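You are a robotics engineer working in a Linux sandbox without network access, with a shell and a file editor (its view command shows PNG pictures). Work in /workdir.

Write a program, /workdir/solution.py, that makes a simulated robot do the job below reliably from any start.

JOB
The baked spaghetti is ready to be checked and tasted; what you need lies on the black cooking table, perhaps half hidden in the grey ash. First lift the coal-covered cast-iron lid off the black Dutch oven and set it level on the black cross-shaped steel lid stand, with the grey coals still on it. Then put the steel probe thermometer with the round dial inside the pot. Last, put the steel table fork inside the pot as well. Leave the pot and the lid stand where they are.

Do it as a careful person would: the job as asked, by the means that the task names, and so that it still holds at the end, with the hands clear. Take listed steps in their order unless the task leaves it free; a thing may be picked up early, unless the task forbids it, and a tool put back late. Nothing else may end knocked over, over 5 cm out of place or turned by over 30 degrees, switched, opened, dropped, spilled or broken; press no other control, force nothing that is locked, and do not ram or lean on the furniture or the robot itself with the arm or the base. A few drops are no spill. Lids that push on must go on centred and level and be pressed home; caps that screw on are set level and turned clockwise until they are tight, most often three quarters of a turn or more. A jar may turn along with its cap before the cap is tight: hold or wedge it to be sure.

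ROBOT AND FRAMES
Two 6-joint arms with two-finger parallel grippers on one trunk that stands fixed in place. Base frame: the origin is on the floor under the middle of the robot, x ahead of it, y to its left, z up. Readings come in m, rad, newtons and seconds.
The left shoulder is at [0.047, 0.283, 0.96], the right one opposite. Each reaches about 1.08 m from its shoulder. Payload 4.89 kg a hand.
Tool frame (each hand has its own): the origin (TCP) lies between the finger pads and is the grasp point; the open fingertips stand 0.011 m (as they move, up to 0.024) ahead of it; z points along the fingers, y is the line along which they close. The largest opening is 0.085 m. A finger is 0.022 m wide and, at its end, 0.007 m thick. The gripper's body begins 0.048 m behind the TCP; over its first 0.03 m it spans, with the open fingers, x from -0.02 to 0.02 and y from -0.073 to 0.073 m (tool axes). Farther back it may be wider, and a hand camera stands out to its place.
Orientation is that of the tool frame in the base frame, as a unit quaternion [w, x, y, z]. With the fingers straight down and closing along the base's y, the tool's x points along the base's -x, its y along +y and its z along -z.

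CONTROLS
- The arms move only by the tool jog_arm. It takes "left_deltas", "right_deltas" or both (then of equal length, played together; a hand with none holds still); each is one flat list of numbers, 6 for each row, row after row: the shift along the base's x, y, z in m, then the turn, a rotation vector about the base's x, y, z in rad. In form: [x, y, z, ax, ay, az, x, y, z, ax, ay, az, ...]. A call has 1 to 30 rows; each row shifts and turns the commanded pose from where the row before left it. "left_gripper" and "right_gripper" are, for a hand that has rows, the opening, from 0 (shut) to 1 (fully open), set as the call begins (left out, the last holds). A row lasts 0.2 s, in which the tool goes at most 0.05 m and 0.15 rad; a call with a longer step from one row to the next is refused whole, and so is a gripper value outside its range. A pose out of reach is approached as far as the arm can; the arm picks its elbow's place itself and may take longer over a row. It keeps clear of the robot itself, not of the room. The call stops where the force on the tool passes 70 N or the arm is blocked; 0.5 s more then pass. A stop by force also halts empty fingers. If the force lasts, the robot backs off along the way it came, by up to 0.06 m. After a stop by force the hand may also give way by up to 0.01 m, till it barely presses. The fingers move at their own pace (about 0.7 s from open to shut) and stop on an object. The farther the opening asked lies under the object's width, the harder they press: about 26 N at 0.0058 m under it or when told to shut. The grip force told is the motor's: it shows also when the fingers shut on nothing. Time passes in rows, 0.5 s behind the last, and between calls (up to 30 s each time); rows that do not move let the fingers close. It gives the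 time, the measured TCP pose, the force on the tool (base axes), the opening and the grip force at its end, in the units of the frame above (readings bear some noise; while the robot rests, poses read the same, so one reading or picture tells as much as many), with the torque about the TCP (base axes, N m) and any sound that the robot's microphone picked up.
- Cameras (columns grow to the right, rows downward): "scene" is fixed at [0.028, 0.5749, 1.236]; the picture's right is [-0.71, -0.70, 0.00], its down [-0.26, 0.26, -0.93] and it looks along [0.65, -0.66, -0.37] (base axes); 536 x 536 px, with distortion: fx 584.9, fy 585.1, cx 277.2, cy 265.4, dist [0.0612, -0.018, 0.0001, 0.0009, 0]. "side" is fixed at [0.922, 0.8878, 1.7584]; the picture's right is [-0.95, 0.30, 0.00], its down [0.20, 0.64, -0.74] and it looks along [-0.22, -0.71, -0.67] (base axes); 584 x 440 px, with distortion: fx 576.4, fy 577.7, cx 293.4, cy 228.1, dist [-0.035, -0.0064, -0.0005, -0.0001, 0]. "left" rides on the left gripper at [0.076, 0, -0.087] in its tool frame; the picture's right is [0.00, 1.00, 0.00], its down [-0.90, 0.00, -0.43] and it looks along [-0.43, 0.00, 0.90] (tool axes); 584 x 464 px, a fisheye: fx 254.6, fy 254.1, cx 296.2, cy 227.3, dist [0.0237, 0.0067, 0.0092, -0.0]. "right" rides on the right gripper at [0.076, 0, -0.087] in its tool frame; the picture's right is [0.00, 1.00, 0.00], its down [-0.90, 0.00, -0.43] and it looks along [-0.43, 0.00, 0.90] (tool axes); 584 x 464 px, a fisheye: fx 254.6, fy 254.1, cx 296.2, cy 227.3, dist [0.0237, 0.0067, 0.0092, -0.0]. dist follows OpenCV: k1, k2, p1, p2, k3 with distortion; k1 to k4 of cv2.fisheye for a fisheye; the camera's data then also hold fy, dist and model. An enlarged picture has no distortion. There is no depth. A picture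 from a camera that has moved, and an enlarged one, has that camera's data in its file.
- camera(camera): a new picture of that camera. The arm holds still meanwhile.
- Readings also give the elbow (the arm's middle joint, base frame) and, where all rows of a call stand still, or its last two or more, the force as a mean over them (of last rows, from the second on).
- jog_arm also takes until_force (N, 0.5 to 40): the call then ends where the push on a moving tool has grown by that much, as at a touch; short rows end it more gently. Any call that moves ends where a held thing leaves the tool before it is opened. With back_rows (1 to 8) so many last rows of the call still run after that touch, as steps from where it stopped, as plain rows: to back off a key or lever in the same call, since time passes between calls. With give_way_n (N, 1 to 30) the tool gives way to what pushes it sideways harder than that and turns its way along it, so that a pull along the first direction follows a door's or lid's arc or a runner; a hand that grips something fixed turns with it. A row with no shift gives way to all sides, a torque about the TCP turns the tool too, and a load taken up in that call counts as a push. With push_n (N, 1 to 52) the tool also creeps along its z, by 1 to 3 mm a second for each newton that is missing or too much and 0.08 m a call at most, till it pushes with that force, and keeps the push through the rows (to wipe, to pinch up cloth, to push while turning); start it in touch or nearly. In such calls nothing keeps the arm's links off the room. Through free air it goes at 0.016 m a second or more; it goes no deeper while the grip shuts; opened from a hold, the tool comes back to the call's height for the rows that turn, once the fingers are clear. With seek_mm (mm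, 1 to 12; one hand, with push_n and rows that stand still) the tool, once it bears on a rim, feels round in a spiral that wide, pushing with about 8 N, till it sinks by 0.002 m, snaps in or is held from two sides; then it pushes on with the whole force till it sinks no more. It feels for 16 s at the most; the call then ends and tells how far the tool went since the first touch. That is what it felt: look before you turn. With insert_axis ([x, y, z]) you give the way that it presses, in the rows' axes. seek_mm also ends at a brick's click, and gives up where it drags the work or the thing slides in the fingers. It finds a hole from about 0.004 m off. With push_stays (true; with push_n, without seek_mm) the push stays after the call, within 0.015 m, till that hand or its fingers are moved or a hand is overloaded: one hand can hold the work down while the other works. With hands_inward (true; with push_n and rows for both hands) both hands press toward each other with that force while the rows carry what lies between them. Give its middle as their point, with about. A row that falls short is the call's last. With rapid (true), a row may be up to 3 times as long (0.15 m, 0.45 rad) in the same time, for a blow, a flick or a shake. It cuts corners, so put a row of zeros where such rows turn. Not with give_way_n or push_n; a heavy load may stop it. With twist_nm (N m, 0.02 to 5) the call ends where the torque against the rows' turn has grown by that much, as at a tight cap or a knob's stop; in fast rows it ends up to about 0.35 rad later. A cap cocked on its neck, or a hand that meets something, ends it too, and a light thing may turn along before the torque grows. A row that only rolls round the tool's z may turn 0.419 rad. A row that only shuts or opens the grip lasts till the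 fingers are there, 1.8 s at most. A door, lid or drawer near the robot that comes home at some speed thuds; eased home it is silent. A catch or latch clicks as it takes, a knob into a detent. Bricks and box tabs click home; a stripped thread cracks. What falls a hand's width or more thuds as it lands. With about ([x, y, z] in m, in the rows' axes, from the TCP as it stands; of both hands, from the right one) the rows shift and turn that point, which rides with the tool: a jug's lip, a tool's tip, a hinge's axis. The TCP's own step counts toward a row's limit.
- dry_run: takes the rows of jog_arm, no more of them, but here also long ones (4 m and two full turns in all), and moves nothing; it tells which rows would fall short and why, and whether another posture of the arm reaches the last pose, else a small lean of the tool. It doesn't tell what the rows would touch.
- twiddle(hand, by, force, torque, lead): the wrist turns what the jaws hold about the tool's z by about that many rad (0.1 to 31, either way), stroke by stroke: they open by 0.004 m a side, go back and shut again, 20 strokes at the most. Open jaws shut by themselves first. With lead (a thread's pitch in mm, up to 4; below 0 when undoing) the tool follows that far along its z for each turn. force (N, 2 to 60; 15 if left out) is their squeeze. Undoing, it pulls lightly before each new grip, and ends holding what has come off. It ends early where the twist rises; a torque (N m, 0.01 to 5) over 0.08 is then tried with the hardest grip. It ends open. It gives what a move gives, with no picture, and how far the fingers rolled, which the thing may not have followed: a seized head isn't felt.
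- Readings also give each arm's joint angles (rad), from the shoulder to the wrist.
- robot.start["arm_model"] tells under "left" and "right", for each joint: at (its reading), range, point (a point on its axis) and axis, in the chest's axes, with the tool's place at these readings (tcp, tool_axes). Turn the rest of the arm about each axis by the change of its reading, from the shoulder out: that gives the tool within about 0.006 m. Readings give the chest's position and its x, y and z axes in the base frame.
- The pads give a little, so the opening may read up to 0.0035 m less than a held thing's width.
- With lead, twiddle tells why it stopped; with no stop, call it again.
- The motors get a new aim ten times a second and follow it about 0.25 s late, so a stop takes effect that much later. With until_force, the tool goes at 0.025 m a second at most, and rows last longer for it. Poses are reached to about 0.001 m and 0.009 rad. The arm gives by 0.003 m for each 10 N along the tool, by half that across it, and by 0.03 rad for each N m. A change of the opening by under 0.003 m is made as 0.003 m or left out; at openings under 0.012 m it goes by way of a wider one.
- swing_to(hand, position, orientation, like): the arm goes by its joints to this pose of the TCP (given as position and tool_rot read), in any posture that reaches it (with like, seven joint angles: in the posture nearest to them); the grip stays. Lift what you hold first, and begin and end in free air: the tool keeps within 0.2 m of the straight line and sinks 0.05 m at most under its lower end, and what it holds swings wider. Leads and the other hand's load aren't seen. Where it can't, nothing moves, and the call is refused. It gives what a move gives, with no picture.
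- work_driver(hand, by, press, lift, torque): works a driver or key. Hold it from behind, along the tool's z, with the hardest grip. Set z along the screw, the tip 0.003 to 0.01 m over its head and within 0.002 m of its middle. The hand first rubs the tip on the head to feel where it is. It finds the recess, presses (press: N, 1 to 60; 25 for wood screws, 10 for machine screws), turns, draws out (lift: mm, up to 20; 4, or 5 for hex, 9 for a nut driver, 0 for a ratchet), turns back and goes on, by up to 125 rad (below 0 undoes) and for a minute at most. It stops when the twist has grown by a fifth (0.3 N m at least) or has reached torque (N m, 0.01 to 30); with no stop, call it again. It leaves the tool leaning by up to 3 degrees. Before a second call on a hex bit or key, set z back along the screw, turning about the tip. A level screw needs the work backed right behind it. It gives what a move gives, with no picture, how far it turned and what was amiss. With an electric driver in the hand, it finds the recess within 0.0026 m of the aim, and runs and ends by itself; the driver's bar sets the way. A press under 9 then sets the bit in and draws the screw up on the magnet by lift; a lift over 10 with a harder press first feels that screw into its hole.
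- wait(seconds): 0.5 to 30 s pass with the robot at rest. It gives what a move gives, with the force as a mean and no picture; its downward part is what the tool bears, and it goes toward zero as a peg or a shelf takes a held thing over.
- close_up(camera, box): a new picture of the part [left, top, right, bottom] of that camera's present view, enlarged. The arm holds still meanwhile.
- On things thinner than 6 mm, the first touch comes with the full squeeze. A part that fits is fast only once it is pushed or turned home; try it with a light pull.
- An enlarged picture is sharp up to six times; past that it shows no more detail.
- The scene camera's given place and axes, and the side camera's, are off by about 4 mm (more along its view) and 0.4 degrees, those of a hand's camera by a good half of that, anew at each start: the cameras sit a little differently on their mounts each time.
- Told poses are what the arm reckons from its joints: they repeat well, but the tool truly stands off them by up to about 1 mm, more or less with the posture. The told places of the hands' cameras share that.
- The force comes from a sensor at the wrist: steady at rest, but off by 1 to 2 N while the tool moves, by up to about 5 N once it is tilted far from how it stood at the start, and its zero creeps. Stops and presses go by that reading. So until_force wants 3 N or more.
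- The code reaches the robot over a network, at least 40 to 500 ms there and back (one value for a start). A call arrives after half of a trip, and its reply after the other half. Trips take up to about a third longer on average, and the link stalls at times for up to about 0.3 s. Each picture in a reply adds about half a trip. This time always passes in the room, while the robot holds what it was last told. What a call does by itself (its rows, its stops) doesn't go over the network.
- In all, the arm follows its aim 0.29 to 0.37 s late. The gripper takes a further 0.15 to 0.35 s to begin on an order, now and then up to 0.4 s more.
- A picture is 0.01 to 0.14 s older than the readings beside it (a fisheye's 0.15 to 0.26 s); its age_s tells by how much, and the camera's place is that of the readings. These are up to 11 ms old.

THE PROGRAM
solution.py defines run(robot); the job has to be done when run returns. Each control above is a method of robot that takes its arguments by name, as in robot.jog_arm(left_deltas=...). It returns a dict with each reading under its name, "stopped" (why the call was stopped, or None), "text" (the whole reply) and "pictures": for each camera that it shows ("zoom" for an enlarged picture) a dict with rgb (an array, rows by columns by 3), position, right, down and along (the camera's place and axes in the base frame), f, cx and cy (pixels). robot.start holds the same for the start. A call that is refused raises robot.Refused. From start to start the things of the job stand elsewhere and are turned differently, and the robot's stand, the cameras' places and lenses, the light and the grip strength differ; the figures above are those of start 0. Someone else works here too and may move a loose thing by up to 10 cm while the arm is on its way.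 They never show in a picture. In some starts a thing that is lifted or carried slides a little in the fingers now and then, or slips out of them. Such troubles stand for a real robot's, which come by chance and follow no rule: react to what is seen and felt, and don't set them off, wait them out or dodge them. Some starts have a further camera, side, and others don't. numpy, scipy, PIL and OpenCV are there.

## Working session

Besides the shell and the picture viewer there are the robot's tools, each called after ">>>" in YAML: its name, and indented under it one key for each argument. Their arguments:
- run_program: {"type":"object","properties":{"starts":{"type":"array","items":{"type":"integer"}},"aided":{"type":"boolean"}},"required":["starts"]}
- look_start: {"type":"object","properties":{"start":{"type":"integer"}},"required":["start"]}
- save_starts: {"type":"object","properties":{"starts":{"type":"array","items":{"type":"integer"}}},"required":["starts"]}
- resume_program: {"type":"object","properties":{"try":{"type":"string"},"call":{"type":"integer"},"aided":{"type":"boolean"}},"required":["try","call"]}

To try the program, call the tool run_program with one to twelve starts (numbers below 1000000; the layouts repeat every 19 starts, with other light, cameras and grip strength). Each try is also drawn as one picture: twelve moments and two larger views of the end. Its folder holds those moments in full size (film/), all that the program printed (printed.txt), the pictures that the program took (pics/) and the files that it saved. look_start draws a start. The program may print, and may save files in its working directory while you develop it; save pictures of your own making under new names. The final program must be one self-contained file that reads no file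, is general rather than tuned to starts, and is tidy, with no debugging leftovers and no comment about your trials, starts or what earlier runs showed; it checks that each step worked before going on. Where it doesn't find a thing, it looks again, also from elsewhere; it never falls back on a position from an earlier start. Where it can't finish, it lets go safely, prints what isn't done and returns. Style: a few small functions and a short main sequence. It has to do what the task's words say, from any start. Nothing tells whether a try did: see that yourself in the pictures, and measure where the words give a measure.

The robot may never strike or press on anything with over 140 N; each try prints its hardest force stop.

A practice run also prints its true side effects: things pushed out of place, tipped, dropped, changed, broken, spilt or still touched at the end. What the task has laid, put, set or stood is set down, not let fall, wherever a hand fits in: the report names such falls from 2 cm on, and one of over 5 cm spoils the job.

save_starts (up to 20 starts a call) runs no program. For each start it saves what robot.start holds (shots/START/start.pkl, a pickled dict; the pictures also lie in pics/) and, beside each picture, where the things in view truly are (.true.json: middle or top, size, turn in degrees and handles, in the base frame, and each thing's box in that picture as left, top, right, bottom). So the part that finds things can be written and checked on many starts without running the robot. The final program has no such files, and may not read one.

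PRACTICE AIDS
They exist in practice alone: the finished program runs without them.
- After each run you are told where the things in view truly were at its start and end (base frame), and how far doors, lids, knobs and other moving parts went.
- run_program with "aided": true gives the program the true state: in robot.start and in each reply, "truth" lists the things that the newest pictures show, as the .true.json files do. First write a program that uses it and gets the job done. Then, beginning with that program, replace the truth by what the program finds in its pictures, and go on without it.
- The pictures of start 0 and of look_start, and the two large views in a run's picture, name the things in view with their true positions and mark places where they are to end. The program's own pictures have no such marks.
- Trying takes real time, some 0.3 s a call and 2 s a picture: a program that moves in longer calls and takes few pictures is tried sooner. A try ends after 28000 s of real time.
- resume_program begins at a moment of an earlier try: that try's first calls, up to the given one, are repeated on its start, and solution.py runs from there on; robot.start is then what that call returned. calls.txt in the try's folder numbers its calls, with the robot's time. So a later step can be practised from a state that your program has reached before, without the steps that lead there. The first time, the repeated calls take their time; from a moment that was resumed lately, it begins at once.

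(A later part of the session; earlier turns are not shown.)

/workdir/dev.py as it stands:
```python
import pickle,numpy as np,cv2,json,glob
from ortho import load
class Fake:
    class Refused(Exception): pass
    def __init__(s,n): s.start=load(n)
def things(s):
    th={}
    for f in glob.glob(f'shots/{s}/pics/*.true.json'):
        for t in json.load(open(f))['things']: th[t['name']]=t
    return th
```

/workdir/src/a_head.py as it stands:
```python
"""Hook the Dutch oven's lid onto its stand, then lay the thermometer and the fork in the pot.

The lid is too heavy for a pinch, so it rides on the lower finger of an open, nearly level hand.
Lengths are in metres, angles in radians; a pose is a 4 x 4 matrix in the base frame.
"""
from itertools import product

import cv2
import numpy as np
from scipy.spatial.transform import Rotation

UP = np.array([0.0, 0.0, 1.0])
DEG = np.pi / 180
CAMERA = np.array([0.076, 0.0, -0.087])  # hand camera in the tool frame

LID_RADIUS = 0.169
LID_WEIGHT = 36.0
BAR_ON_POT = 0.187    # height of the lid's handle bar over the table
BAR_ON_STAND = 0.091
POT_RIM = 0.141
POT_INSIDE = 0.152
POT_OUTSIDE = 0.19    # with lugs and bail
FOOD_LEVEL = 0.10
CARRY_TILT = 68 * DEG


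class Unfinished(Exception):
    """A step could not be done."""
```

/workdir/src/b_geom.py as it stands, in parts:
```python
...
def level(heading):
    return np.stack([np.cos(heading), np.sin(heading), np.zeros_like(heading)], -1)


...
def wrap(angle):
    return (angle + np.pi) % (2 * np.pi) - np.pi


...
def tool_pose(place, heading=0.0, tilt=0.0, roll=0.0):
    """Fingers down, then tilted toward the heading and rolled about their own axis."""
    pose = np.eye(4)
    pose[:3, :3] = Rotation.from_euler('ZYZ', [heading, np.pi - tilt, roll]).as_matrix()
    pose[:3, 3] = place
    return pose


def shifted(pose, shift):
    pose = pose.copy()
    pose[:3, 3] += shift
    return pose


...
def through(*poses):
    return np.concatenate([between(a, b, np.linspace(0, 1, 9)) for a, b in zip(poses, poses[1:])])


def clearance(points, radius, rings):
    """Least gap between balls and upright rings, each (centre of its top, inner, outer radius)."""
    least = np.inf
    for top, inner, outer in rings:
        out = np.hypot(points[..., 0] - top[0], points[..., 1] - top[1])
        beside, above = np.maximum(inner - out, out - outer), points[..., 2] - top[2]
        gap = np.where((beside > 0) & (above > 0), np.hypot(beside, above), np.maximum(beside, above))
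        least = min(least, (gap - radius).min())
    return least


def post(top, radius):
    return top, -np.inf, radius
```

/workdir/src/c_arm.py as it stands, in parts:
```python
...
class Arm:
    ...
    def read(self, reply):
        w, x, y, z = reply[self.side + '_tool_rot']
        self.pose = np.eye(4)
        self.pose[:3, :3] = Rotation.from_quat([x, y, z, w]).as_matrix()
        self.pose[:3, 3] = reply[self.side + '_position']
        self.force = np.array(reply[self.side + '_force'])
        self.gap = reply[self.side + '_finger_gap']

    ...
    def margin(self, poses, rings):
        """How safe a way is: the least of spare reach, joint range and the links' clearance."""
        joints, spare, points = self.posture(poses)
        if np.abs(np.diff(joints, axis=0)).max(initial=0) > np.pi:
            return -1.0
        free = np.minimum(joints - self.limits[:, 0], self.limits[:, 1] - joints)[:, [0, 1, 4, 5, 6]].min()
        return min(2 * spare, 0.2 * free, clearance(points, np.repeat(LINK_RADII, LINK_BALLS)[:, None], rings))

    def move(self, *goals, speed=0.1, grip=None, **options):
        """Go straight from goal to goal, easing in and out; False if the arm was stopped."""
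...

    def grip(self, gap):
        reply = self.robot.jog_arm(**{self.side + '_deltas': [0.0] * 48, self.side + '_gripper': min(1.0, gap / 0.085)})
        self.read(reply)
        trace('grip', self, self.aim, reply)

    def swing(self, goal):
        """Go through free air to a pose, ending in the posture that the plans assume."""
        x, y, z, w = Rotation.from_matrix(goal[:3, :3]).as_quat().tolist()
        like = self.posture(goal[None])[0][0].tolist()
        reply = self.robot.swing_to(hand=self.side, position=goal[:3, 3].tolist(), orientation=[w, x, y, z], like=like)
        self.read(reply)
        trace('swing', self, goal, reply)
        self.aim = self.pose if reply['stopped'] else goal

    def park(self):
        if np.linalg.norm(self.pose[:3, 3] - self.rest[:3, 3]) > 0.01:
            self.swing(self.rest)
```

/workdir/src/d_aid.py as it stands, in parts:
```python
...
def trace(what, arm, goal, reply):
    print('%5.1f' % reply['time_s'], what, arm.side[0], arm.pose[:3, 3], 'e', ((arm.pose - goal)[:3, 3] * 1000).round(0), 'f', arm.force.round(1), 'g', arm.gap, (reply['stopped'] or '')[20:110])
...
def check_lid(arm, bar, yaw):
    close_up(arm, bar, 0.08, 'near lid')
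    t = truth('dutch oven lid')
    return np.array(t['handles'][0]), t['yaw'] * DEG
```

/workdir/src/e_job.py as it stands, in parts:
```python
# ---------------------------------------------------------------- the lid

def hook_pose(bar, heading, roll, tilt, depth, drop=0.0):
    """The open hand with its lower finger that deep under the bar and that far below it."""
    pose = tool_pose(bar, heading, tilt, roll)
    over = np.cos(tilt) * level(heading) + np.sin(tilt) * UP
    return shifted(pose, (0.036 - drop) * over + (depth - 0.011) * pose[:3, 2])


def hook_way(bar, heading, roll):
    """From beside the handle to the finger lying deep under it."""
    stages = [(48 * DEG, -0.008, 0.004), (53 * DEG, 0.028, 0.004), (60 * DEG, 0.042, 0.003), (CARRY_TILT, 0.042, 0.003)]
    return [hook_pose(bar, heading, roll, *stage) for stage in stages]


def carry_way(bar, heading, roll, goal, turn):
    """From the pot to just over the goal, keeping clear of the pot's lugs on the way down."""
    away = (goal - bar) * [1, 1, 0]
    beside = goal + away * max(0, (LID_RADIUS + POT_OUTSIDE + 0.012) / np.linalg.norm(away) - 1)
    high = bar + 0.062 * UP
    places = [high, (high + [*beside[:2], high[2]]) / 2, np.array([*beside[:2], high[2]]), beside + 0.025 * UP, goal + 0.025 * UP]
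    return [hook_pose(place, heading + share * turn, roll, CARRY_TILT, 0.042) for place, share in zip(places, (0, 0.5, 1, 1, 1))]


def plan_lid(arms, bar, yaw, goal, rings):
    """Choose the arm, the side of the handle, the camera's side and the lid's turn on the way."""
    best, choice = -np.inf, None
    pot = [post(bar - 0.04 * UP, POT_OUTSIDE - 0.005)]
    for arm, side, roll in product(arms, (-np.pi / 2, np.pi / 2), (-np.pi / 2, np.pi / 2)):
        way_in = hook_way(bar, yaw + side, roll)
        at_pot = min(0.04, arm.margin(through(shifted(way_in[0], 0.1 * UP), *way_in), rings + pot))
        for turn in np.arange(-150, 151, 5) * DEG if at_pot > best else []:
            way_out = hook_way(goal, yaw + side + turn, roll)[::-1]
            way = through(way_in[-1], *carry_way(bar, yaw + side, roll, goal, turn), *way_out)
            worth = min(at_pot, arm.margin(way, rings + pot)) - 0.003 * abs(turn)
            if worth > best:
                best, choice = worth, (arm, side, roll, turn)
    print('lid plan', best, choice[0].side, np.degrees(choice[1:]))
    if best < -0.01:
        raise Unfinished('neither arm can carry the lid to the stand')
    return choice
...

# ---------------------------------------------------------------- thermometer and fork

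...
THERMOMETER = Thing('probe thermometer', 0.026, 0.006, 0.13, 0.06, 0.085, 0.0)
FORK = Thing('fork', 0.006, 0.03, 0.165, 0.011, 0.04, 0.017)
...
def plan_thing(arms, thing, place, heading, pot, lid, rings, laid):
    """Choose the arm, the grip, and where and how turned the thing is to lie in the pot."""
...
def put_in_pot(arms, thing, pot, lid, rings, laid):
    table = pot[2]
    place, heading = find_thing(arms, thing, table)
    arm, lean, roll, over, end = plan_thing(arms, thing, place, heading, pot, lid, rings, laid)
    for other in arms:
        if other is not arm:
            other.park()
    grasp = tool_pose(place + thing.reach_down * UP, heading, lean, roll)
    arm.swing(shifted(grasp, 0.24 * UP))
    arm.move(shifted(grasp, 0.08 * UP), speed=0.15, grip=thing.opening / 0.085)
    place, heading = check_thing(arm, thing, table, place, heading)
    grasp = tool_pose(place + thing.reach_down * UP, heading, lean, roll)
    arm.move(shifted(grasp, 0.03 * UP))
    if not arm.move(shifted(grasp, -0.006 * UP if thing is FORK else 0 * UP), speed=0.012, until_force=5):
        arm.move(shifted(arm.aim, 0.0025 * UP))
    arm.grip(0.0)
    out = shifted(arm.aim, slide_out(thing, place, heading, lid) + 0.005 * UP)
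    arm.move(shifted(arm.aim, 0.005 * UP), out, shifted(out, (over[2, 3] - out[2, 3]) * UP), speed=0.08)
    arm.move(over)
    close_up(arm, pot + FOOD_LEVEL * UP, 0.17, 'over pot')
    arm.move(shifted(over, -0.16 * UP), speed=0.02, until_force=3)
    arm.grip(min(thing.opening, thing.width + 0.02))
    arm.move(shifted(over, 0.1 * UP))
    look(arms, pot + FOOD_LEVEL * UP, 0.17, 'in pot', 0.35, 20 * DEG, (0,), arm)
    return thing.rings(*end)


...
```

```bash
cd /workdir; python3 - <<'E'
s=open('src/b_geom.py').read()
s=s.replace("        out = np.hypot(points[..., 0] - top[0], points[..., 1] - top[1])\n        beside, above = np.maximum(inner - out, out - outer), points[..., 2] - top[2]\n",
"        apart = points - top\n        out = np.hypot(apart[..., 0], apart[..., 1])\n        beside, above = np.maximum(inner - out, out - outer), apart[..., 2]\n")
open('src/b_geom.py','w').write(s)
s=open('src/a_head.py').read()
s=s.replace("CARRY_TILT = 68 * DEG\n","HOOK_DEPTH = 0.043    # from the fingertip to the notch behind the pad\nHOOK_SIDE = 0.036     # from the hand's axis to a bar that lies on the open finger\n")
open('src/a_head.py','w').write(s)
s=open('src/c_arm.py').read()
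old=s[s.index("        reply = self.robot.swing_to("):s.index("    def park")]
s=s.replace(old,'''        try:
            reply = self.robot.swing_to(hand=self.side, position=goal[:3, 3].tolist(), orientation=[w, x, y, z], like=like)
        except self.robot.Refused:
            print('REFUSED')
            self.go(goal, speed=0.15)
            return
        self.read(reply)
        trace('swing', self, goal, reply)
        self.aim = self.pose if reply['stopped'] else goal

''')
s=s.replace("    def grip(self, gap):",'''    def go(self, *goals, **options):
        if not self.move(*goals, **options):
            raise Unfinished(f'the {self.side} arm was stopped on its way')

    def grip(self, gap):''')
open('src/c_arm.py','w').write(s)
s=open('src/e_job.py').read()
old=s[:s.index("# ---------------------------------------------------------------- thermometer and fork")]
new='''# ---------------------------------------------------------------- the lid

def hook_pose(bar, heading, roll, tilt, depth=HOOK_DEPTH, drop=0.0):
    """The open hand with its lower finger that deep under the bar and that far below it."""
    pose = tool_pose(bar, heading, tilt, roll)
    over = np.cos(tilt) * level(heading) + np.sin(tilt) * UP
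    return shifted(pose, (HOOK_SIDE - drop) * over + (depth - 0.011) * pose[:3, 2])


def hook_way(bar, heading, roll, tilt):
    """From beside the handle to the finger lying deep under it; steep at first, to pass the coals."""
    stages = [(48 * DEG, -0.008, 0.004), (53 * DEG, 0.028, 0.004), (tilt, HOOK_DEPTH + 0.001, 0.0035)]
    return [hook_pose(bar, heading, roll, *stage) for stage in stages]


def carry_way(bar, heading, roll, tilt, goal, turn):
    """From the pot to just over the goal, keeping clear of the pot's lugs on the way down."""
    away = (goal - bar) * [1, 1, 0]
    beside = goal + away * max(0, (LID_RADIUS + POT_OUTSIDE + 0.012) / np.linalg.norm(away) - 1)
    lifted = bar + 0.062 * UP
    across = np.array([beside[0], beside[1], lifted[2]])
    places = [lifted, (lifted + across) / 2, across, beside + 0.025 * UP, goal + 0.025 * UP]
    return [hook_pose(place, heading + share * turn, roll, tilt) for place, share in zip(places, (0, 0.5, 1, 1, 1))]


def lid_margin(arm, way, roll, rings):
    poses = through(*way)
    bars = poses[:, :3, 3] + poses[:, :3, :3] @ [0, -np.sign(roll) * HOOK_SIDE, 0.011 - HOOK_DEPTH]
    return arm.margin(poses, rings + [post(bars - 0.02 * UP, LID_RADIUS), post(bars - 0.008 * UP, 0.15)])


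def plan_lid(arms, bar, yaw, goal, rings):
    """Choose the arm, the side of the handle, the hand's roll and tilt, and the lid's turn on the way."""
    best, choice = -0.01, None
    rings = rings + [post(bar - 0.04 * UP, POT_OUTSIDE - 0.005)]
    quarters = (-np.pi / 2, np.pi / 2)
    for arm, side, roll, tilt in product(arms, quarters, quarters, np.array([66, 63, 60]) * DEG):
        way_in = hook_way(bar, yaw + side, roll, tilt)
        at_pot = min(0.03, lid_margin(arm, [shifted(way_in[0], 0.13 * UP)] + way_in, roll, rings))
        for turn in sorted(np.arange(-140, 141, 5) * DEG, key=abs):
            cost = 0.005 * abs(turn) + 0.06 * (66 * DEG - tilt)
            if at_pot - cost <= best:
                break
            way = way_in[-1:] + carry_way(bar, yaw + side, roll, tilt, goal, turn) + hook_way(goal, yaw + side + turn, roll, tilt)[::-1]
            worth = min(at_pot, lid_margin(arm, way, roll, rings)) - cost
            if worth > best:
                best, choice = worth, (arm, side, roll, tilt, turn)
    if choice is None:
        raise Unfinished('neither arm can carry the lid to the stand')
    print('lid plan %.3f' % best, choice[0].side, np.degrees(choice[1:]), 'H %.0f' % (wrap(yaw + choice[1]) / DEG))
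    return choice


def move_lid(arms, bar, yaw, stand, rings):
    goal = stand + [-0.012, 0, BAR_ON_STAND]
    arm, side, roll, tilt, turn = plan_lid(arms, bar, yaw, goal, rings)
    for other in arms:
        if other is not arm:
            other.park()
    entry = hook_way(bar, yaw + side, roll, tilt)[0]
    arm.swing(shifted(entry, 0.13 * UP))
    arm.go(shifted(entry, -0.04 * entry[:3, 2] + 0.01 * UP), grip=1.0)
    bar, yaw = check_lid(arm, bar, yaw)
    arm.go(*hook_way(bar, yaw + side, roll, tilt), speed=0.025, until_force=20)
    empty = arm.force[2]
    way = carry_way(bar, yaw + side, roll, tilt, goal, turn)
    arm.go(way[0], speed=0.03)
    for pose in way[1:]:
        arm.go(pose, speed=0.08)
    way_out = hook_way(goal, yaw + side + turn, roll, tilt)[::-1]
    arm.go(way_out[0], speed=0.015)
    arm.go(*way_out[1:], speed=0.025, until_force=20)
    arm.go(shifted(arm.aim, -0.02 * arm.aim[:3, 2]), shifted(arm.aim, -0.04 * arm.aim[:3, 2] + 0.22 * UP))
    return goal


'''
s=s.replace(old,new)
s=s.replace("    arm.move(shifted(grasp, 0.08","    arm.go(shifted(grasp, 0.08").replace("    arm.move(shifted(grasp, 0.03","    arm.go(shifted(grasp, 0.03").replace("    arm.move(shifted(arm.aim, 0.005 * UP), out","    arm.go(shifted(arm.aim, 0.005 * UP), out").replace("    arm.move(over)","    arm.go(over)")
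open('src/e_job.py','w').write(s)
E
cat > mk.sh <<'E'
cat src/a_head.py src/b_geom.py src/c_arm.py src/d_aid.py src/e_job.py > solution.py
E
sh mk.sh; cat > t2.py <<'E'
from dev import *
from solution import *
import time
for s in range(19):
    r=Fake(s); T=things(s); arms=[Arm(r,'left'),Arm(r,'right')]
    bar=np.array(T['dutch oven lid']['handles'][0]); yaw=T['dutch oven lid']['yaw']*DEG
    goal=np.array(T['lid stand top']['top'])+[-0.012,0,0.054]
    dial=np.array(T['probe thermometer']['handles'][0]); fk=np.array(T['fork']['centre'])-[0.0675,0,0.004]
    pot=bar*[1,1,0]+0.7*UP
    rings=[post(pot,np.inf)]
    t=time.time(); print(s,end=' ')
    plan_lid(arms,bar,yaw,goal,rings+THERMOMETER.rings(dial,-np.pi/2)+FORK.rings(fk,0.))
    rings += [post(goal - 0.008 * UP, LID_RADIUS), (pot + POT_RIM * UP, POT_INSIDE, POT_OUTSIDE)]
    print('    ',end=''); c=plan_thing(arms,THERMOMETER,dial,-np.pi/2,pot,goal,rings,[])
    print('    ',end=''); plan_thing(arms,FORK,fk,0.,pot,goal,rings,THERMOMETER.rings(*c[4]))
print(time.time()-t)
E
python3 t2.py | cut -c1-120
```

```text
0 lid plan 0.011 right [-90.  90.  60. 115.] H 1
    plan probe thermometer 0.01781967270830017 left [0. 0.] [-0.045  0.062  0.126] -90.0
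    plan fork 0.008152755421161029 right [12.  0.] [ 0.028 -0.065  0.106] 75.0
1 lid plan 0.027 left [ 90. -90.  66.   0.] H -87
    plan probe thermometer 0.023412051183921166 left [0. 0.] [-0.032  0.03   0.126] -90.0
    plan fork 0.007198913212364986 right [12.  0.] [ 0.028 -0.065  0.106] 75.0
2 lid plan 0.016 right [-90.  90.  60. -60.] H 90
    plan probe thermometer 0.023412051183921166 right [0. 0.] [-0.032  0.03   0.126] -90.0
    plan fork 0.007352735324203405 right [12.  0.] [ 0.045 -0.068  0.106] 90.0
3 lid plan 0.016 right [-90.  90.  60.  15.] H 4
    plan probe thermometer 0.023412051183921166 right [0. 0.] [-0.032  0.03   0.126] -90.0
    plan fork 0.007352735324203405 right [12.  0.] [ 0.045 -0.068  0.106] 90.0
4 lid plan 0.022 right [-90. -90.  60.  25.] H 3
    plan probe thermometer 0.023412051183921166 right [0. 0.] [-0.032  0.03   0.126] -90.0
    plan fork 0.007352735324203405 right [12.  0.] [ 0.045 -0.068  0.106] 90.0
5 lid plan 0.027 left [-90. -90.  66.   0.] H -88
    plan probe thermometer 0.023412051183921166 right [0. 0.] [-0.032  0.03   0.126] -90.0
    plan fork 0.007352735324203405 right [12.  0.] [ 0.045 -0.068  0.106] 90.0
6 lid plan 0.018 right [-90.  90.  60. -65.] H 90
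    plan probe thermometer 0.023412051183921166 right [0. 0.] [-0.032  0.03   0.126] -90.0
    plan fork 0.007352735324203405 right [12.  0.] [ 0.045 -0.068  0.106] 90.0
7 lid plan 0.021 right [90. 90. 60. 25.] H -2
    plan probe thermometer 0.023412051183921166 right [0. 0.] [-0.032  0.03   0.126] -90.0
    plan fork 0.007352735324203405 right [12.  0.] [ 0.045 -0.068  0.106] 90.0
8 lid plan 0.010 right [ 90.  90.  60. -75.] H 80
    plan probe thermometer -0.03809939063621335 right [0. 0.] [0.045 0.062 0.126] -90.0
    plan fork 0.015588116983607325 right [-12.   0.] [-0.045 -0.068  0.106] 90.0
9 lid plan 0.021 right [ 90. -90.  60.  30.] H 1
    plan probe thermometer 0.02341205118392125 right [0. 0.] [-0.032  0.03   0.126] -90.0
    plan fork 0.007198913212364986 right [12.  0.] [ 0.028 -0.065  0.106] 75.0
10 lid plan 0.004 left [ 90. -90.  63.   0.] H 0
    plan probe thermometer 0.021841254857126353 right [0. 0.] [-0.063  0.022  0.126] -60.00000000000001
    plan fork -0.0019967255276263753 left [24.  0.] [-0.002  0.09   0.106] -59.99999999999999
11 lid plan 0.023 right [-90. -90.  66.  50.] H -93
    plan probe thermometer 0.02341205118392125 right [0. 0.] [-0.032  0.03   0.126] -90.0
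    plan fork 0.007352735324203405 right [12.  0.] [ 0.045 -0.068  0.106] 90.0
12 lid plan 0.022 right [-90. -90.  60.  25.] H -1
    plan probe thermometer 0.023412051183921166 right [0. 0.] [-0.032  0.03   0.126] -90.0
    plan fork 0.007352735324203405 right [12.  0.] [ 0.045 -0.068  0.106] 90.0
13 lid plan 0.022 right [-90.  90.  66. -60.] H -178
    plan probe thermometer 0.023412051183921166 right [0. 0.] [-0.032  0.03   0.126] -90.0
    plan fork 0.007352735324203405 right [12.  0.] [ 0.045 -0.068  0.106] 90.0
14 lid plan 0.012 right [-90.  90.  60. 120.] H 0
    plan probe thermometer 0.02341205118392125 right [0. 0.] [-0.032  0.03   0.126] -90.0
    plan fork 0.007352735324203405 right [12.  0.] [ 0.045 -0.068  0.106] 90.0
15 lid plan 0.026 right [-90. -90.  66.  15.] H 103
    plan probe thermometer 0.023412051183921166 right [0. 0.] [-0.032  0.03   0.126] -90.0
    plan fork 0.007352735324203405 right [12.  0.] [ 0.045 -0.068  0.106] 90.0
16 lid plan 0.023 right [ 90. -90.  66.  50.] H -95
    plan probe thermometer 0.023412051183921166 right [0. 0.] [-0.032  0.03   0.126] -90.0
    plan fork 0.007352735324203405 right [12.  0.] [ 0.045 -0.068  0.106] 90.0
17 lid plan 0.027 left [ 90. -90.  66.   0.] H -95
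    plan probe thermometer 0.023412051183921166 right [0. 0.] [-0.032  0.03   0.126] -90.0
    plan fork 0.007352735324203405 right [12.  0.] [ 0.045 -0.068  0.106] 90.0
18 lid plan 0.019 right [-90.  90.  63.  25.] H 89
    plan probe thermometer 0.02341205118392125 right [0. 0.] [-0.032  0.03   0.126] -90.0
    plan fork 0.007352735324203405 right [12.  0.] [ 0.045 -0.068  0.106] 90.0
2.2653002738952637
```

```bash
cd /workdir && cat mk.sh && cat src/a_head.py src/b_geom.py src/c_arm.py
```

```text
cat src/a_head.py src/b_geom.py src/c_arm.py src/d_aid.py src/e_job.py > solution.py
"""Hook the Dutch oven's lid onto its stand, then lay the thermometer and the fork in the pot.

The lid is too heavy for a pinch, so it rides on the lower finger of an open, nearly level hand.
Lengths are in metres, angles in radians; a pose is a 4 x 4 matrix in the base frame.
"""
from itertools import product

import cv2
import numpy as np
from scipy.spatial.transform import Rotation

UP = np.array([0.0, 0.0, 1.0])
DEG = np.pi / 180
CAMERA = np.array([0.076, 0.0, -0.087])  # hand camera in the tool frame

LID_RADIUS = 0.169
LID_WEIGHT = 36.0
BAR_ON_POT = 0.187    # height of the lid's handle bar over the table
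BAR_ON_STAND = 0.091
POT_RIM = 0.141
POT_INSIDE = 0.152
POT_OUTSIDE = 0.19    # with lugs and bail
FOOD_LEVEL = 0.10
HOOK_DEPTH = 0.043    # from the fingertip to the notch behind the pad
HOOK_SIDE = 0.036     # from the hand's axis to a bar that lies on the open finger


class Unfinished(Exception):
    """A step could not be done."""


# ---------------------------------------------------------------- geometry

def level(heading):
    return np.stack([np.cos(heading), np.sin(heading), np.zeros_like(heading)], -1)


def bearing(vector):
    return np.arctan2(vector[..., 1], vector[..., 0])


def wrap(angle):
    return (angle + np.pi) % (2 * np.pi) - np.pi


def dot(a, b):
    return (a * b).sum(-1)


def tool_pose(place, heading=0.0, tilt=0.0, roll=0.0):
    """Fingers down, then tilted toward the heading and rolled about their own axis."""
    pose = np.eye(4)
    pose[:3, :3] = Rotation.from_euler('ZYZ', [heading, np.pi - tilt, roll]).as_matrix()
    pose[:3, 3] = place
    return pose


def shifted(pose, shift):
    pose = pose.copy()
    pose[:3, 3] += shift
    return pose


def between(start, end, shares):
    """Poses on the straight way from start to end."""
    turn = Rotation.from_matrix(end[:3, :3] @ start[:3, :3].T).as_rotvec()
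    poses = np.tile(start, (len(shares), 1, 1))
    poses[:, :3, :3] = Rotation.from_rotvec(np.outer(shares, turn)).as_matrix() @ start[:3, :3]
    poses[:, :3, 3] += np.outer(shares, end[:3, 3] - start[:3, 3])
    return poses


def through(*poses):
    return np.concatenate([between(a, b, np.linspace(0, 1, 9)) for a, b in zip(poses, poses[1:])])


def clearance(points, radius, rings):
    """Least gap between balls and upright rings, each (centre of its top, inner, outer radius)."""
    least = np.inf
    for top, inner, outer in rings:
        apart = points - top
        out = np.hypot(apart[..., 0], apart[..., 1])
        beside, above = np.maximum(inner - out, out - outer), apart[..., 2]
        gap = np.where((beside > 0) & (above > 0), np.hypot(beside, above), np.maximum(beside, above))
        least = min(least, (gap - radius).min())
    return least


def post(top, radius):
    return top, -np.inf, radius


# ---------------------------------------------------------------- arms

LINK_BALLS = (12, 6, 4, 4)  # forearm and the three wrist links
LINK_RADII = (0.06, 0.045, 0.045, 0.042)


class Arm:
    def __init__(self, robot, side):
        self.robot, self.side = robot, side
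        model = robot.start['arm_model'][side]
        point, axis = np.array(model['point']), np.array(model['axis'])
        self.base = point[0] + robot.start['chest position']
        self.mirror = np.array([1.0, axis[0, 2], 1.0])
        self.upper = np.linalg.norm(np.cross(point[3] - point[1], axis[1]))
        self.fore = np.linalg.norm(np.cross(point[4] - point[3], axis[1]))
        self.offset = abs((point[5] - point[0]) @ axis[1])
        self.neck = np.linalg.norm(np.cross(point[6] - point[5], axis[6]))
        self.hand = abs((model['tcp'] - point[5]) @ axis[6])
        self.limits = np.array(model['range'])
        self.rest = tool_pose([0.42, np.copysign(0.5, self.base[1]), 1.22])
        self.read(robot.start)
        self.aim = self.pose

    def read(self, reply):
        w, x, y, z = reply[self.side + '_tool_rot']
        self.pose = np.eye(4)
        self.pose[:3, :3] = Rotation.from_quat([x, y, z, w]).as_matrix()
        self.pose[:3, 3] = reply[self.side + '_position']
        self.force = np.array(reply[self.side + '_force'])
        self.gap = reply[self.side + '_finger_gap']

    def posture(self, poses):
        """Joint angles for the poses, the reach left over, and points along forearm and wrist."""
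        place, x, z = poses[:, :3, 3] - self.base, poses[:, :3, 0], poses[:, :3, 2]
        place, x, z = place * self.mirror, x * self.mirror, z * self.mirror
        wrist = place - self.hand * z
        q1 = bearing(wrist) - np.arcsin(np.minimum(1, self.offset / np.hypot(wrist[:, 0], wrist[:, 1])))
        out, inward = level(q1), level(q1 + np.pi / 2)
        pitch = np.arctan2(dot(z, out), z[:, 2]) - np.pi / 2
        neck = np.sin(pitch)[:, None] * out + np.cos(pitch)[:, None] * UP
        knee = wrist - self.neck * neck
        span = np.hypot(dot(knee, out), knee[:, 2])
        q4 = np.arccos(np.clip((span ** 2 - self.upper ** 2 - self.fore ** 2) / (2 * self.upper * self.fore), -1, 1))
        q2 = np.arctan2(dot(knee, out), knee[:, 2]) - np.arctan2(self.fore * np.sin(q4), self.upper + self.fore * np.cos(q4))
        middle = self.limits[4].mean()
        q5 = wrap(q2 + q4 + np.pi / 2 - pitch - middle) + middle
        q6 = np.arccos(np.clip(dot(z, inward), -1, 1))
        q7 = np.arctan2(dot(np.cross(x, neck), z), -dot(x, neck))
        elbow = self.upper * (np.sin(q2)[:, None] * out + np.cos(q2)[:, None] * UP)
        cuff = knee - (self.offset - 0.007) * inward
        links = [(elbow, cuff + 0.02 * (cuff - elbow)), (cuff, knee), (knee - 0.02 * neck, wrist), (wrist, wrist + 0.14 * z)]
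        points = np.concatenate([np.linspace(a, b, n) for (a, b), n in zip(links, LINK_BALLS)])
        joints = np.stack([q1, q2, 0 * q1, q4, q5, q6, q7], 1)
        return joints, self.upper + self.fore - span.max(), points * self.mirror + self.base

    def margin(self, poses, rings):
        """How safe a way is: the least of spare reach, joint range and the links' clearance."""
        joints, spare, points = self.posture(poses)
        if np.abs(np.diff(joints, axis=0)).max(initial=0) > np.pi:
            return -1.0
        free = np.minimum(joints - self.limits[:, 0], self.limits[:, 1] - joints)[:, [0, 1, 4, 5, 6]].min()
        return min(2 * spare, 0.2 * free, clearance(points, np.repeat(LINK_RADII, LINK_BALLS)[:, None], rings))

    def move(self, *goals, speed=0.1, grip=None, **options):
        """Go straight from goal to goal, easing in and out; False if the arm was stopped."""
        poses = [self.aim]
        for goal in goals:
            shift = np.linalg.norm(goal[:3, 3] - poses[-1][:3, 3])
            turn = Rotation.from_matrix(goal[:3, :3] @ poses[-1][:3, :3].T).magnitude()
            count = int(np.pi / 2 * max(shift, 0.3 * turn) / (0.2 * speed)) + 1
            poses.extend(between(poses[-1], goal, (1 - np.cos(np.pi * np.arange(1, count + 1) / count)) / 2))
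        poses = np.array(poses + 2 * [poses[-1]])
        turns = Rotation.from_matrix(poses[1:, :3, :3] @ poses[:-1, :3, :3].transpose(0, 2, 1)).as_rotvec()
        rows = np.hstack([np.diff(poses[:, :3, 3], axis=0), turns])
        if grip is not None:
            options[self.side + '_gripper'] = grip
        for first in range(0, len(rows), 30):
            reply = self.robot.jog_arm(**{self.side + '_deltas': rows[first:first + 30].ravel().tolist()}, **options)
            self.read(reply)
            trace('move', self, poses[min(first + 30, len(rows))], reply)
            if reply['stopped']:
                self.aim = self.pose
                return False
        self.aim = poses[-1]
        return True

    def go(self, *goals, **options):
        if not self.move(*goals, **options):
            raise Unfinished(f'the {self.side} arm was stopped on its way')

    def grip(self, gap):
        reply = self.robot.jog_arm(**{self.side + '_deltas': [0.0] * 48, self.side + '_gripper': min(1.0, gap / 0.085)})
        self.read(reply)
        trace('grip', self, self.aim, reply)

    def swing(self, goal):
        """Go through free air to a pose, ending in the posture that the plans assume."""
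        x, y, z, w = Rotation.from_matrix(goal[:3, :3]).as_quat().tolist()
        like = self.posture(goal[None])[0][0].tolist()
        try:
            reply = self.robot.swing_to(hand=self.side, position=goal[:3, 3].tolist(), orientation=[w, x, y, z], like=like)
        except self.robot.Refused:
            print('REFUSED')
            self.go(goal, speed=0.15)
            return
        self.read(reply)
        trace('swing', self, goal, reply)
        self.aim = self.pose if reply['stopped'] else goal

    def park(self):
        if np.linalg.norm(self.pose[:3, 3] - self.rest[:3, 3]) > 0.01:
            self.swing(self.rest)
```

```bash
cd /workdir && cat src/d_aid.py src/e_job.py
```

```text
import pickle, io
np.set_printoptions(precision=3, suppress=True, linewidth=200)
LOG = []
def trace(what, arm, goal, reply):
    print('%5.1f' % reply['time_s'], what, arm.side[0], arm.pose[:3, 3], 'e', ((arm.pose - goal)[:3, 3] * 1000).round(0), 'f', arm.force.round(1), 'g', arm.gap, (reply['stopped'] or '')[20:110])
def keep(tag, reply, name):
    c = dict(reply['pictures'][name]); c['rgb'] = cv2.imencode('.png', c['rgb'])[1]
    LOG.append((tag, c, reply.get('truth')))
def truth(name):
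    for tag, c, T in LOG[::-1]:
        for t in T or []:
            if t['name'] == name: return t
def project(view, points):
    d = points - view['position']
    x, y, z = d @ view['right'], d @ view['down'], d @ view['along']
    if view.get('model') == 'fisheye':
        off = np.hypot(x, y) + 1e-9
        angle = np.arctan2(off, z)
        scale = angle * np.polyval([*view['dist'][::-1], 1], angle ** 2) / off
    else:
        scale = 1 / np.maximum(z, 1e-6)
    return view['f'] * x * scale + view['cx'], view.get('fy', view['f']) * y * scale + view['cy']
def close_up(arm, target, radius, tag):
    reply = arm.robot.camera(camera=arm.side); keep(tag + '_wide', reply, arm.side)
    view = reply['pictures'][arm.side]
    u, v = project(view, target)
    half = view['f'] * np.arctan(radius / np.linalg.norm(target - view['position']))
    h, w = view['rgb'].shape[:2]
    box = [int(max(0, u - half)), int(max(0, v - half)), int(min(w, u + half)), int(min(h, v + half))]
    reply = arm.robot.close_up(camera=arm.side, box=box); keep(tag, reply, 'zoom')
    return reply['pictures']['zoom']
def view_pose(target, heading, tilt, distance):
    pose = tool_pose(target, heading, tilt - 8 * DEG)
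    return shifted(pose, -distance * (np.sin(tilt) * level(heading) - np.cos(tilt) * UP) - pose[:3, :3] @ CAMERA)
def look(arms, target, radius, tag, distance, tilt, spread, arm=None):
    arm = arm or min(arms, key=lambda a: np.linalg.norm(target - a.base))
    for other in arms:
        if other is not arm: other.park()
    for turn in spread:
        arm.swing(view_pose(target, bearing(target - arm.base) + turn, tilt, distance))
        close_up(arm, target, radius, tag)
def survey(arms):
    for arm in arms:
        target = np.array([0.75, np.copysign(0.23, arm.base[1]), 0.75])
        arm.swing(view_pose(target, 0.0, 20 * DEG, 0.6))
        close_up(arm, target, 0.38, 'survey')
def find_lid(arms):
    look(arms, np.array(truth('dutch oven lid')['handles'][0]) - 0.02 * UP, 0.17, 'lid', 0.35, 28 * DEG, (-50 * DEG, 50 * DEG))
    t = truth('dutch oven lid')
    return np.array(t['handles'][0]), t['yaw'] * DEG
def find_stand(arms, table):
    look(arms, np.array(truth('lid stand top')['top']), 0.17, 'stand', 0.38, 28 * DEG, (-50 * DEG, 50 * DEG))
    return np.array([*truth('lid stand top')['top'][:2], table])
def told(thing, table):
    t = truth(thing.name); h = t['yaw'] * DEG
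    back = 0.063 if thing is THERMOMETER else 0.0975 - thing.behind
    return np.array([*t['centre'][:2], table + thing.height]) - back * level(h), h
def find_thing(arms, thing, table):
    look(arms, np.array(truth(thing.name)['centre']), 0.15, thing.name, 0.36, 20 * DEG, (-60 * DEG, 60 * DEG))
    return told(thing, table)
def check_thing(arm, thing, table, place, heading):
    close_up(arm, place + 0.04 * level(heading), 0.11, 'near ' + thing.name)
    return told(thing, table)
def check_lid(arm, bar, yaw):
    close_up(arm, bar, 0.08, 'near lid')
    t = truth('dutch oven lid')
    return np.array(t['handles'][0]), t['yaw'] * DEG


# ---------------------------------------------------------------- the lid

def hook_pose(bar, heading, roll, tilt, depth=HOOK_DEPTH, drop=0.0):
    """The open hand with its lower finger that deep under the bar and that far below it."""
    pose = tool_pose(bar, heading, tilt, roll)
    over = np.cos(tilt) * level(heading) + np.sin(tilt) * UP
    return shifted(pose, (HOOK_SIDE - drop) * over + (depth - 0.011) * pose[:3, 2])


def hook_way(bar, heading, roll, tilt):
    """From beside the handle to the finger lying deep under it; steep at first, to pass the coals."""
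    stages = [(48 * DEG, -0.008, 0.004), (53 * DEG, 0.028, 0.004), (tilt, HOOK_DEPTH + 0.001, 0.0035)]
    return [hook_pose(bar, heading, roll, *stage) for stage in stages]


def carry_way(bar, heading, roll, tilt, goal, turn):
    """From the pot to just over the goal, keeping clear of the pot's lugs on the way down."""
    away = (goal - bar) * [1, 1, 0]
    beside = goal + away * max(0, (LID_RADIUS + POT_OUTSIDE + 0.012) / np.linalg.norm(away) - 1)
    lifted = bar + 0.062 * UP
    across = np.array([beside[0], beside[1], lifted[2]])
    places = [lifted, (lifted + across) / 2, across, beside + 0.025 * UP, goal + 0.025 * UP]
    return [hook_pose(place, heading + share * turn, roll, tilt) for place, share in zip(places, (0, 0.5, 1, 1, 1))]


def lid_margin(arm, way, roll, rings):
    poses = through(*way)
    bars = poses[:, :3, 3] + poses[:, :3, :3] @ [0, -np.sign(roll) * HOOK_SIDE, 0.011 - HOOK_DEPTH]
    return arm.margin(poses, rings + [post(bars - 0.02 * UP, LID_RADIUS), post(bars - 0.008 * UP, 0.15)])


def plan_lid(arms, bar, yaw, goal, rings):
    """Choose the arm, the side of the handle, the hand's roll and tilt, and the lid's turn on the way."""
    best, choice = -0.01, None
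    rings = rings + [post(bar - 0.04 * UP, POT_OUTSIDE - 0.005)]
    quarters = (-np.pi / 2, np.pi / 2)
    for arm, side, roll, tilt in product(arms, quarters, quarters, np.array([66, 63, 60]) * DEG):
        way_in = hook_way(bar, yaw + side, roll, tilt)
        at_pot = min(0.03, lid_margin(arm, [shifted(way_in[0], 0.13 * UP)] + way_in, roll, rings))
        for turn in sorted(np.arange(-140, 141, 5) * DEG, key=abs):
            cost = 0.005 * abs(turn) + 0.06 * (66 * DEG - tilt)
            if at_pot - cost <= best:
                break
            way = way_in[-1:] + carry_way(bar, yaw + side, roll, tilt, goal, turn) + hook_way(goal, yaw + side + turn, roll, tilt)[::-1]
            worth = min(at_pot, lid_margin(arm, way, roll, rings)) - cost
            if worth > best:
                best, choice = worth, (arm, side, roll, tilt, turn)
    if choice is None:
        raise Unfinished('neither arm can carry the lid to the stand')
    print('lid plan %.3f' % best, choice[0].side, np.degrees(choice[1:]), 'H %.0f' % (wrap(yaw + choice[1]) / DEG))
    return choice


def move_lid(arms, bar, yaw, stand, rings):
    goal = stand + [-0.012, 0, BAR_ON_STAND]
    arm, side, roll, tilt, turn = plan_lid(arms, bar, yaw, goal, rings)
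    for other in arms:
        if other is not arm:
            other.park()
    entry = hook_way(bar, yaw + side, roll, tilt)[0]
    arm.swing(shifted(entry, 0.13 * UP))
    arm.go(shifted(entry, -0.04 * entry[:3, 2] + 0.01 * UP), grip=1.0)
    bar, yaw = check_lid(arm, bar, yaw)
    arm.go(*hook_way(bar, yaw + side, roll, tilt), speed=0.025, until_force=20)
    empty = arm.force[2]
    way = carry_way(bar, yaw + side, roll, tilt, goal, turn)
    arm.go(way[0], speed=0.03)
    for pose in way[1:]:
        arm.go(pose, speed=0.08)
    way_out = hook_way(goal, yaw + side + turn, roll, tilt)[::-1]
    arm.go(way_out[0], speed=0.015)
    arm.go(*way_out[1:], speed=0.025, until_force=20)
    arm.go(shifted(arm.aim, -0.02 * arm.aim[:3, 2]), shifted(arm.aim, -0.04 * arm.aim[:3, 2] + 0.22 * UP))
    return goal


# ---------------------------------------------------------------- thermometer and fork

class Thing:
    """A long thing, gripped across its length. Its place is the grip point."""

    def __init__(self, name, height, behind, ahead, width, opening, reach_down):
        self.name, self.height, self.behind, self.ahead = name, height, behind, ahead
        self.width, self.opening, self.reach_down = width, opening, reach_down

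    def line(self, place, heading):
        return place + np.outer(np.linspace(-self.behind, self.ahead, 9), level(heading))

    def rings(self, place, heading):
        return [post(place + self.height * UP, self.width / 2)] + [post(point, 0.012) for point in self.line(place, heading)]


THERMOMETER = Thing('probe thermometer', 0.026, 0.006, 0.13, 0.06, 0.085, 0.0)
FORK = Thing('fork', 0.006, 0.03, 0.165, 0.011, 0.04, 0.017)
HAND_SHAPE = np.array([[0, 0.052, -0.07], [0, -0.052, -0.07], [0, 0.05, -0.04], [0, -0.05, -0.04], [-0.045, 0, -0.085], CAMERA])


def hand_margin(arm, poses, rings):
    points = poses[:, None, :3, 3] + HAND_SHAPE @ poses[:, :3, :3].transpose(0, 2, 1)
    return min(arm.margin(poses, rings), clearance(points, 0.025, rings))


def slide_out(thing, place, heading, lid):
    """The level shift that brings all of the thing out from under the lid."""
    away = level(bearing(place - lid))
    for length in np.arange(0, 0.25, 0.01):
        if np.linalg.norm((thing.line(place, heading) + length * away - lid)[:, :2], axis=1).min() > LID_RADIUS + 0.015:
            break
    return length * away


def plan_thing(arms, thing, place, heading, pot, lid, rings, laid):
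    """Choose the arm, the grip, and where and how turned the thing is to lie in the pot."""
    best, choice = -np.inf, None
    out = slide_out(thing, place, heading, lid)
    high = (pot[2] + POT_RIM + 0.05 - place[2] + thing.height) * UP
    for arm, lean, roll in product(arms, np.array([0, 12, -12, 24, -24]) * DEG, (0, np.pi)):
        grasp = tool_pose(place + thing.reach_down * UP, heading, lean, roll)
        way = [shifted(grasp, 0.1 * UP), grasp, shifted(grasp, out), shifted(grasp, out + high)]
        at_table = min(0.025, hand_margin(arm, through(*way), rings)) - 0.02 * abs(lean)
        for turn, towards in product(np.arange(-150, 151, 15) * DEG, np.arange(0, 360, 45) * DEG):
            if at_table - 0.003 * abs(turn) <= best:
                continue
            end = pot + 0.045 * level(towards) + (thing.behind - thing.ahead) / 2 * level(heading + turn) + (FOOD_LEVEL + thing.height) * UP
            down = tool_pose(end + thing.reach_down * UP, heading + turn, lean, roll)
            over = shifted(down, (way[-1][2, 3] - down[2, 3]) * UP)
            room = clearance(thing.line(end, heading + turn), 0.015, rings + laid)
            worth = min(at_table, room, hand_margin(arm, through(way[-1], over, down), rings + laid)) - 0.003 * abs(turn)
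            if worth > best:
                best, choice = worth, (arm, lean, roll, over, (end, heading + turn))
    print('plan', thing.name, best, choice[0].side, np.degrees(choice[1:3]), choice[4][0] - pot, np.degrees(choice[4][1]))
    return choice


def put_in_pot(arms, thing, pot, lid, rings, laid):
    table = pot[2]
    place, heading = find_thing(arms, thing, table)
    arm, lean, roll, over, end = plan_thing(arms, thing, place, heading, pot, lid, rings, laid)
    for other in arms:
        if other is not arm:
            other.park()
    grasp = tool_pose(place + thing.reach_down * UP, heading, lean, roll)
    arm.swing(shifted(grasp, 0.24 * UP))
    arm.go(shifted(grasp, 0.08 * UP), speed=0.15, grip=thing.opening / 0.085)
    place, heading = check_thing(arm, thing, table, place, heading)
    grasp = tool_pose(place + thing.reach_down * UP, heading, lean, roll)
    arm.go(shifted(grasp, 0.03 * UP))
    if not arm.move(shifted(grasp, -0.006 * UP if thing is FORK else 0 * UP), speed=0.012, until_force=5):
        arm.move(shifted(arm.aim, 0.0025 * UP))
    arm.grip(0.0)
    out = shifted(arm.aim, slide_out(thing, place, heading, lid) + 0.005 * UP)
    arm.go(shifted(arm.aim, 0.005 * UP), out, shifted(out, (over[2, 3] - out[2, 3]) * UP), speed=0.08)
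    arm.go(over)
    close_up(arm, pot + FOOD_LEVEL * UP, 0.17, 'over pot')
    arm.move(shifted(over, -0.16 * UP), speed=0.02, until_force=3)
    arm.grip(min(thing.opening, thing.width + 0.02))
    arm.move(shifted(over, 0.1 * UP))
    look(arms, pot + FOOD_LEVEL * UP, 0.17, 'in pot', 0.35, 20 * DEG, (0,), arm)
    return thing.rings(*end)


def run(robot):
    arms = [Arm(robot, 'left'), Arm(robot, 'right')]
    try:
        for k in ('left', 'right'): keep('start', robot.start, k)
        survey(arms)
        bar, yaw = find_lid(arms)
        pot = bar - BAR_ON_POT * UP
        stand = find_stand(arms, pot[2])
        rings = [post(pot, np.inf)]
        lid = move_lid(arms, bar, yaw, stand, rings + THERMOMETER.rings(*told(THERMOMETER, pot[2])) + FORK.rings(*told(FORK, pot[2])))
        rings += [post(lid - 0.008 * UP, LID_RADIUS), (pot + POT_RIM * UP, POT_INSIDE, POT_OUTSIDE)]
        laid = []
        for thing in (THERMOMETER, FORK):
            laid += put_in_pot(arms, thing, pot, lid, rings, laid)
        for arm in arms:
            arm.park()
    finally:
        pickle.dump(LOG, open('log.pkl', 'wb'))
```

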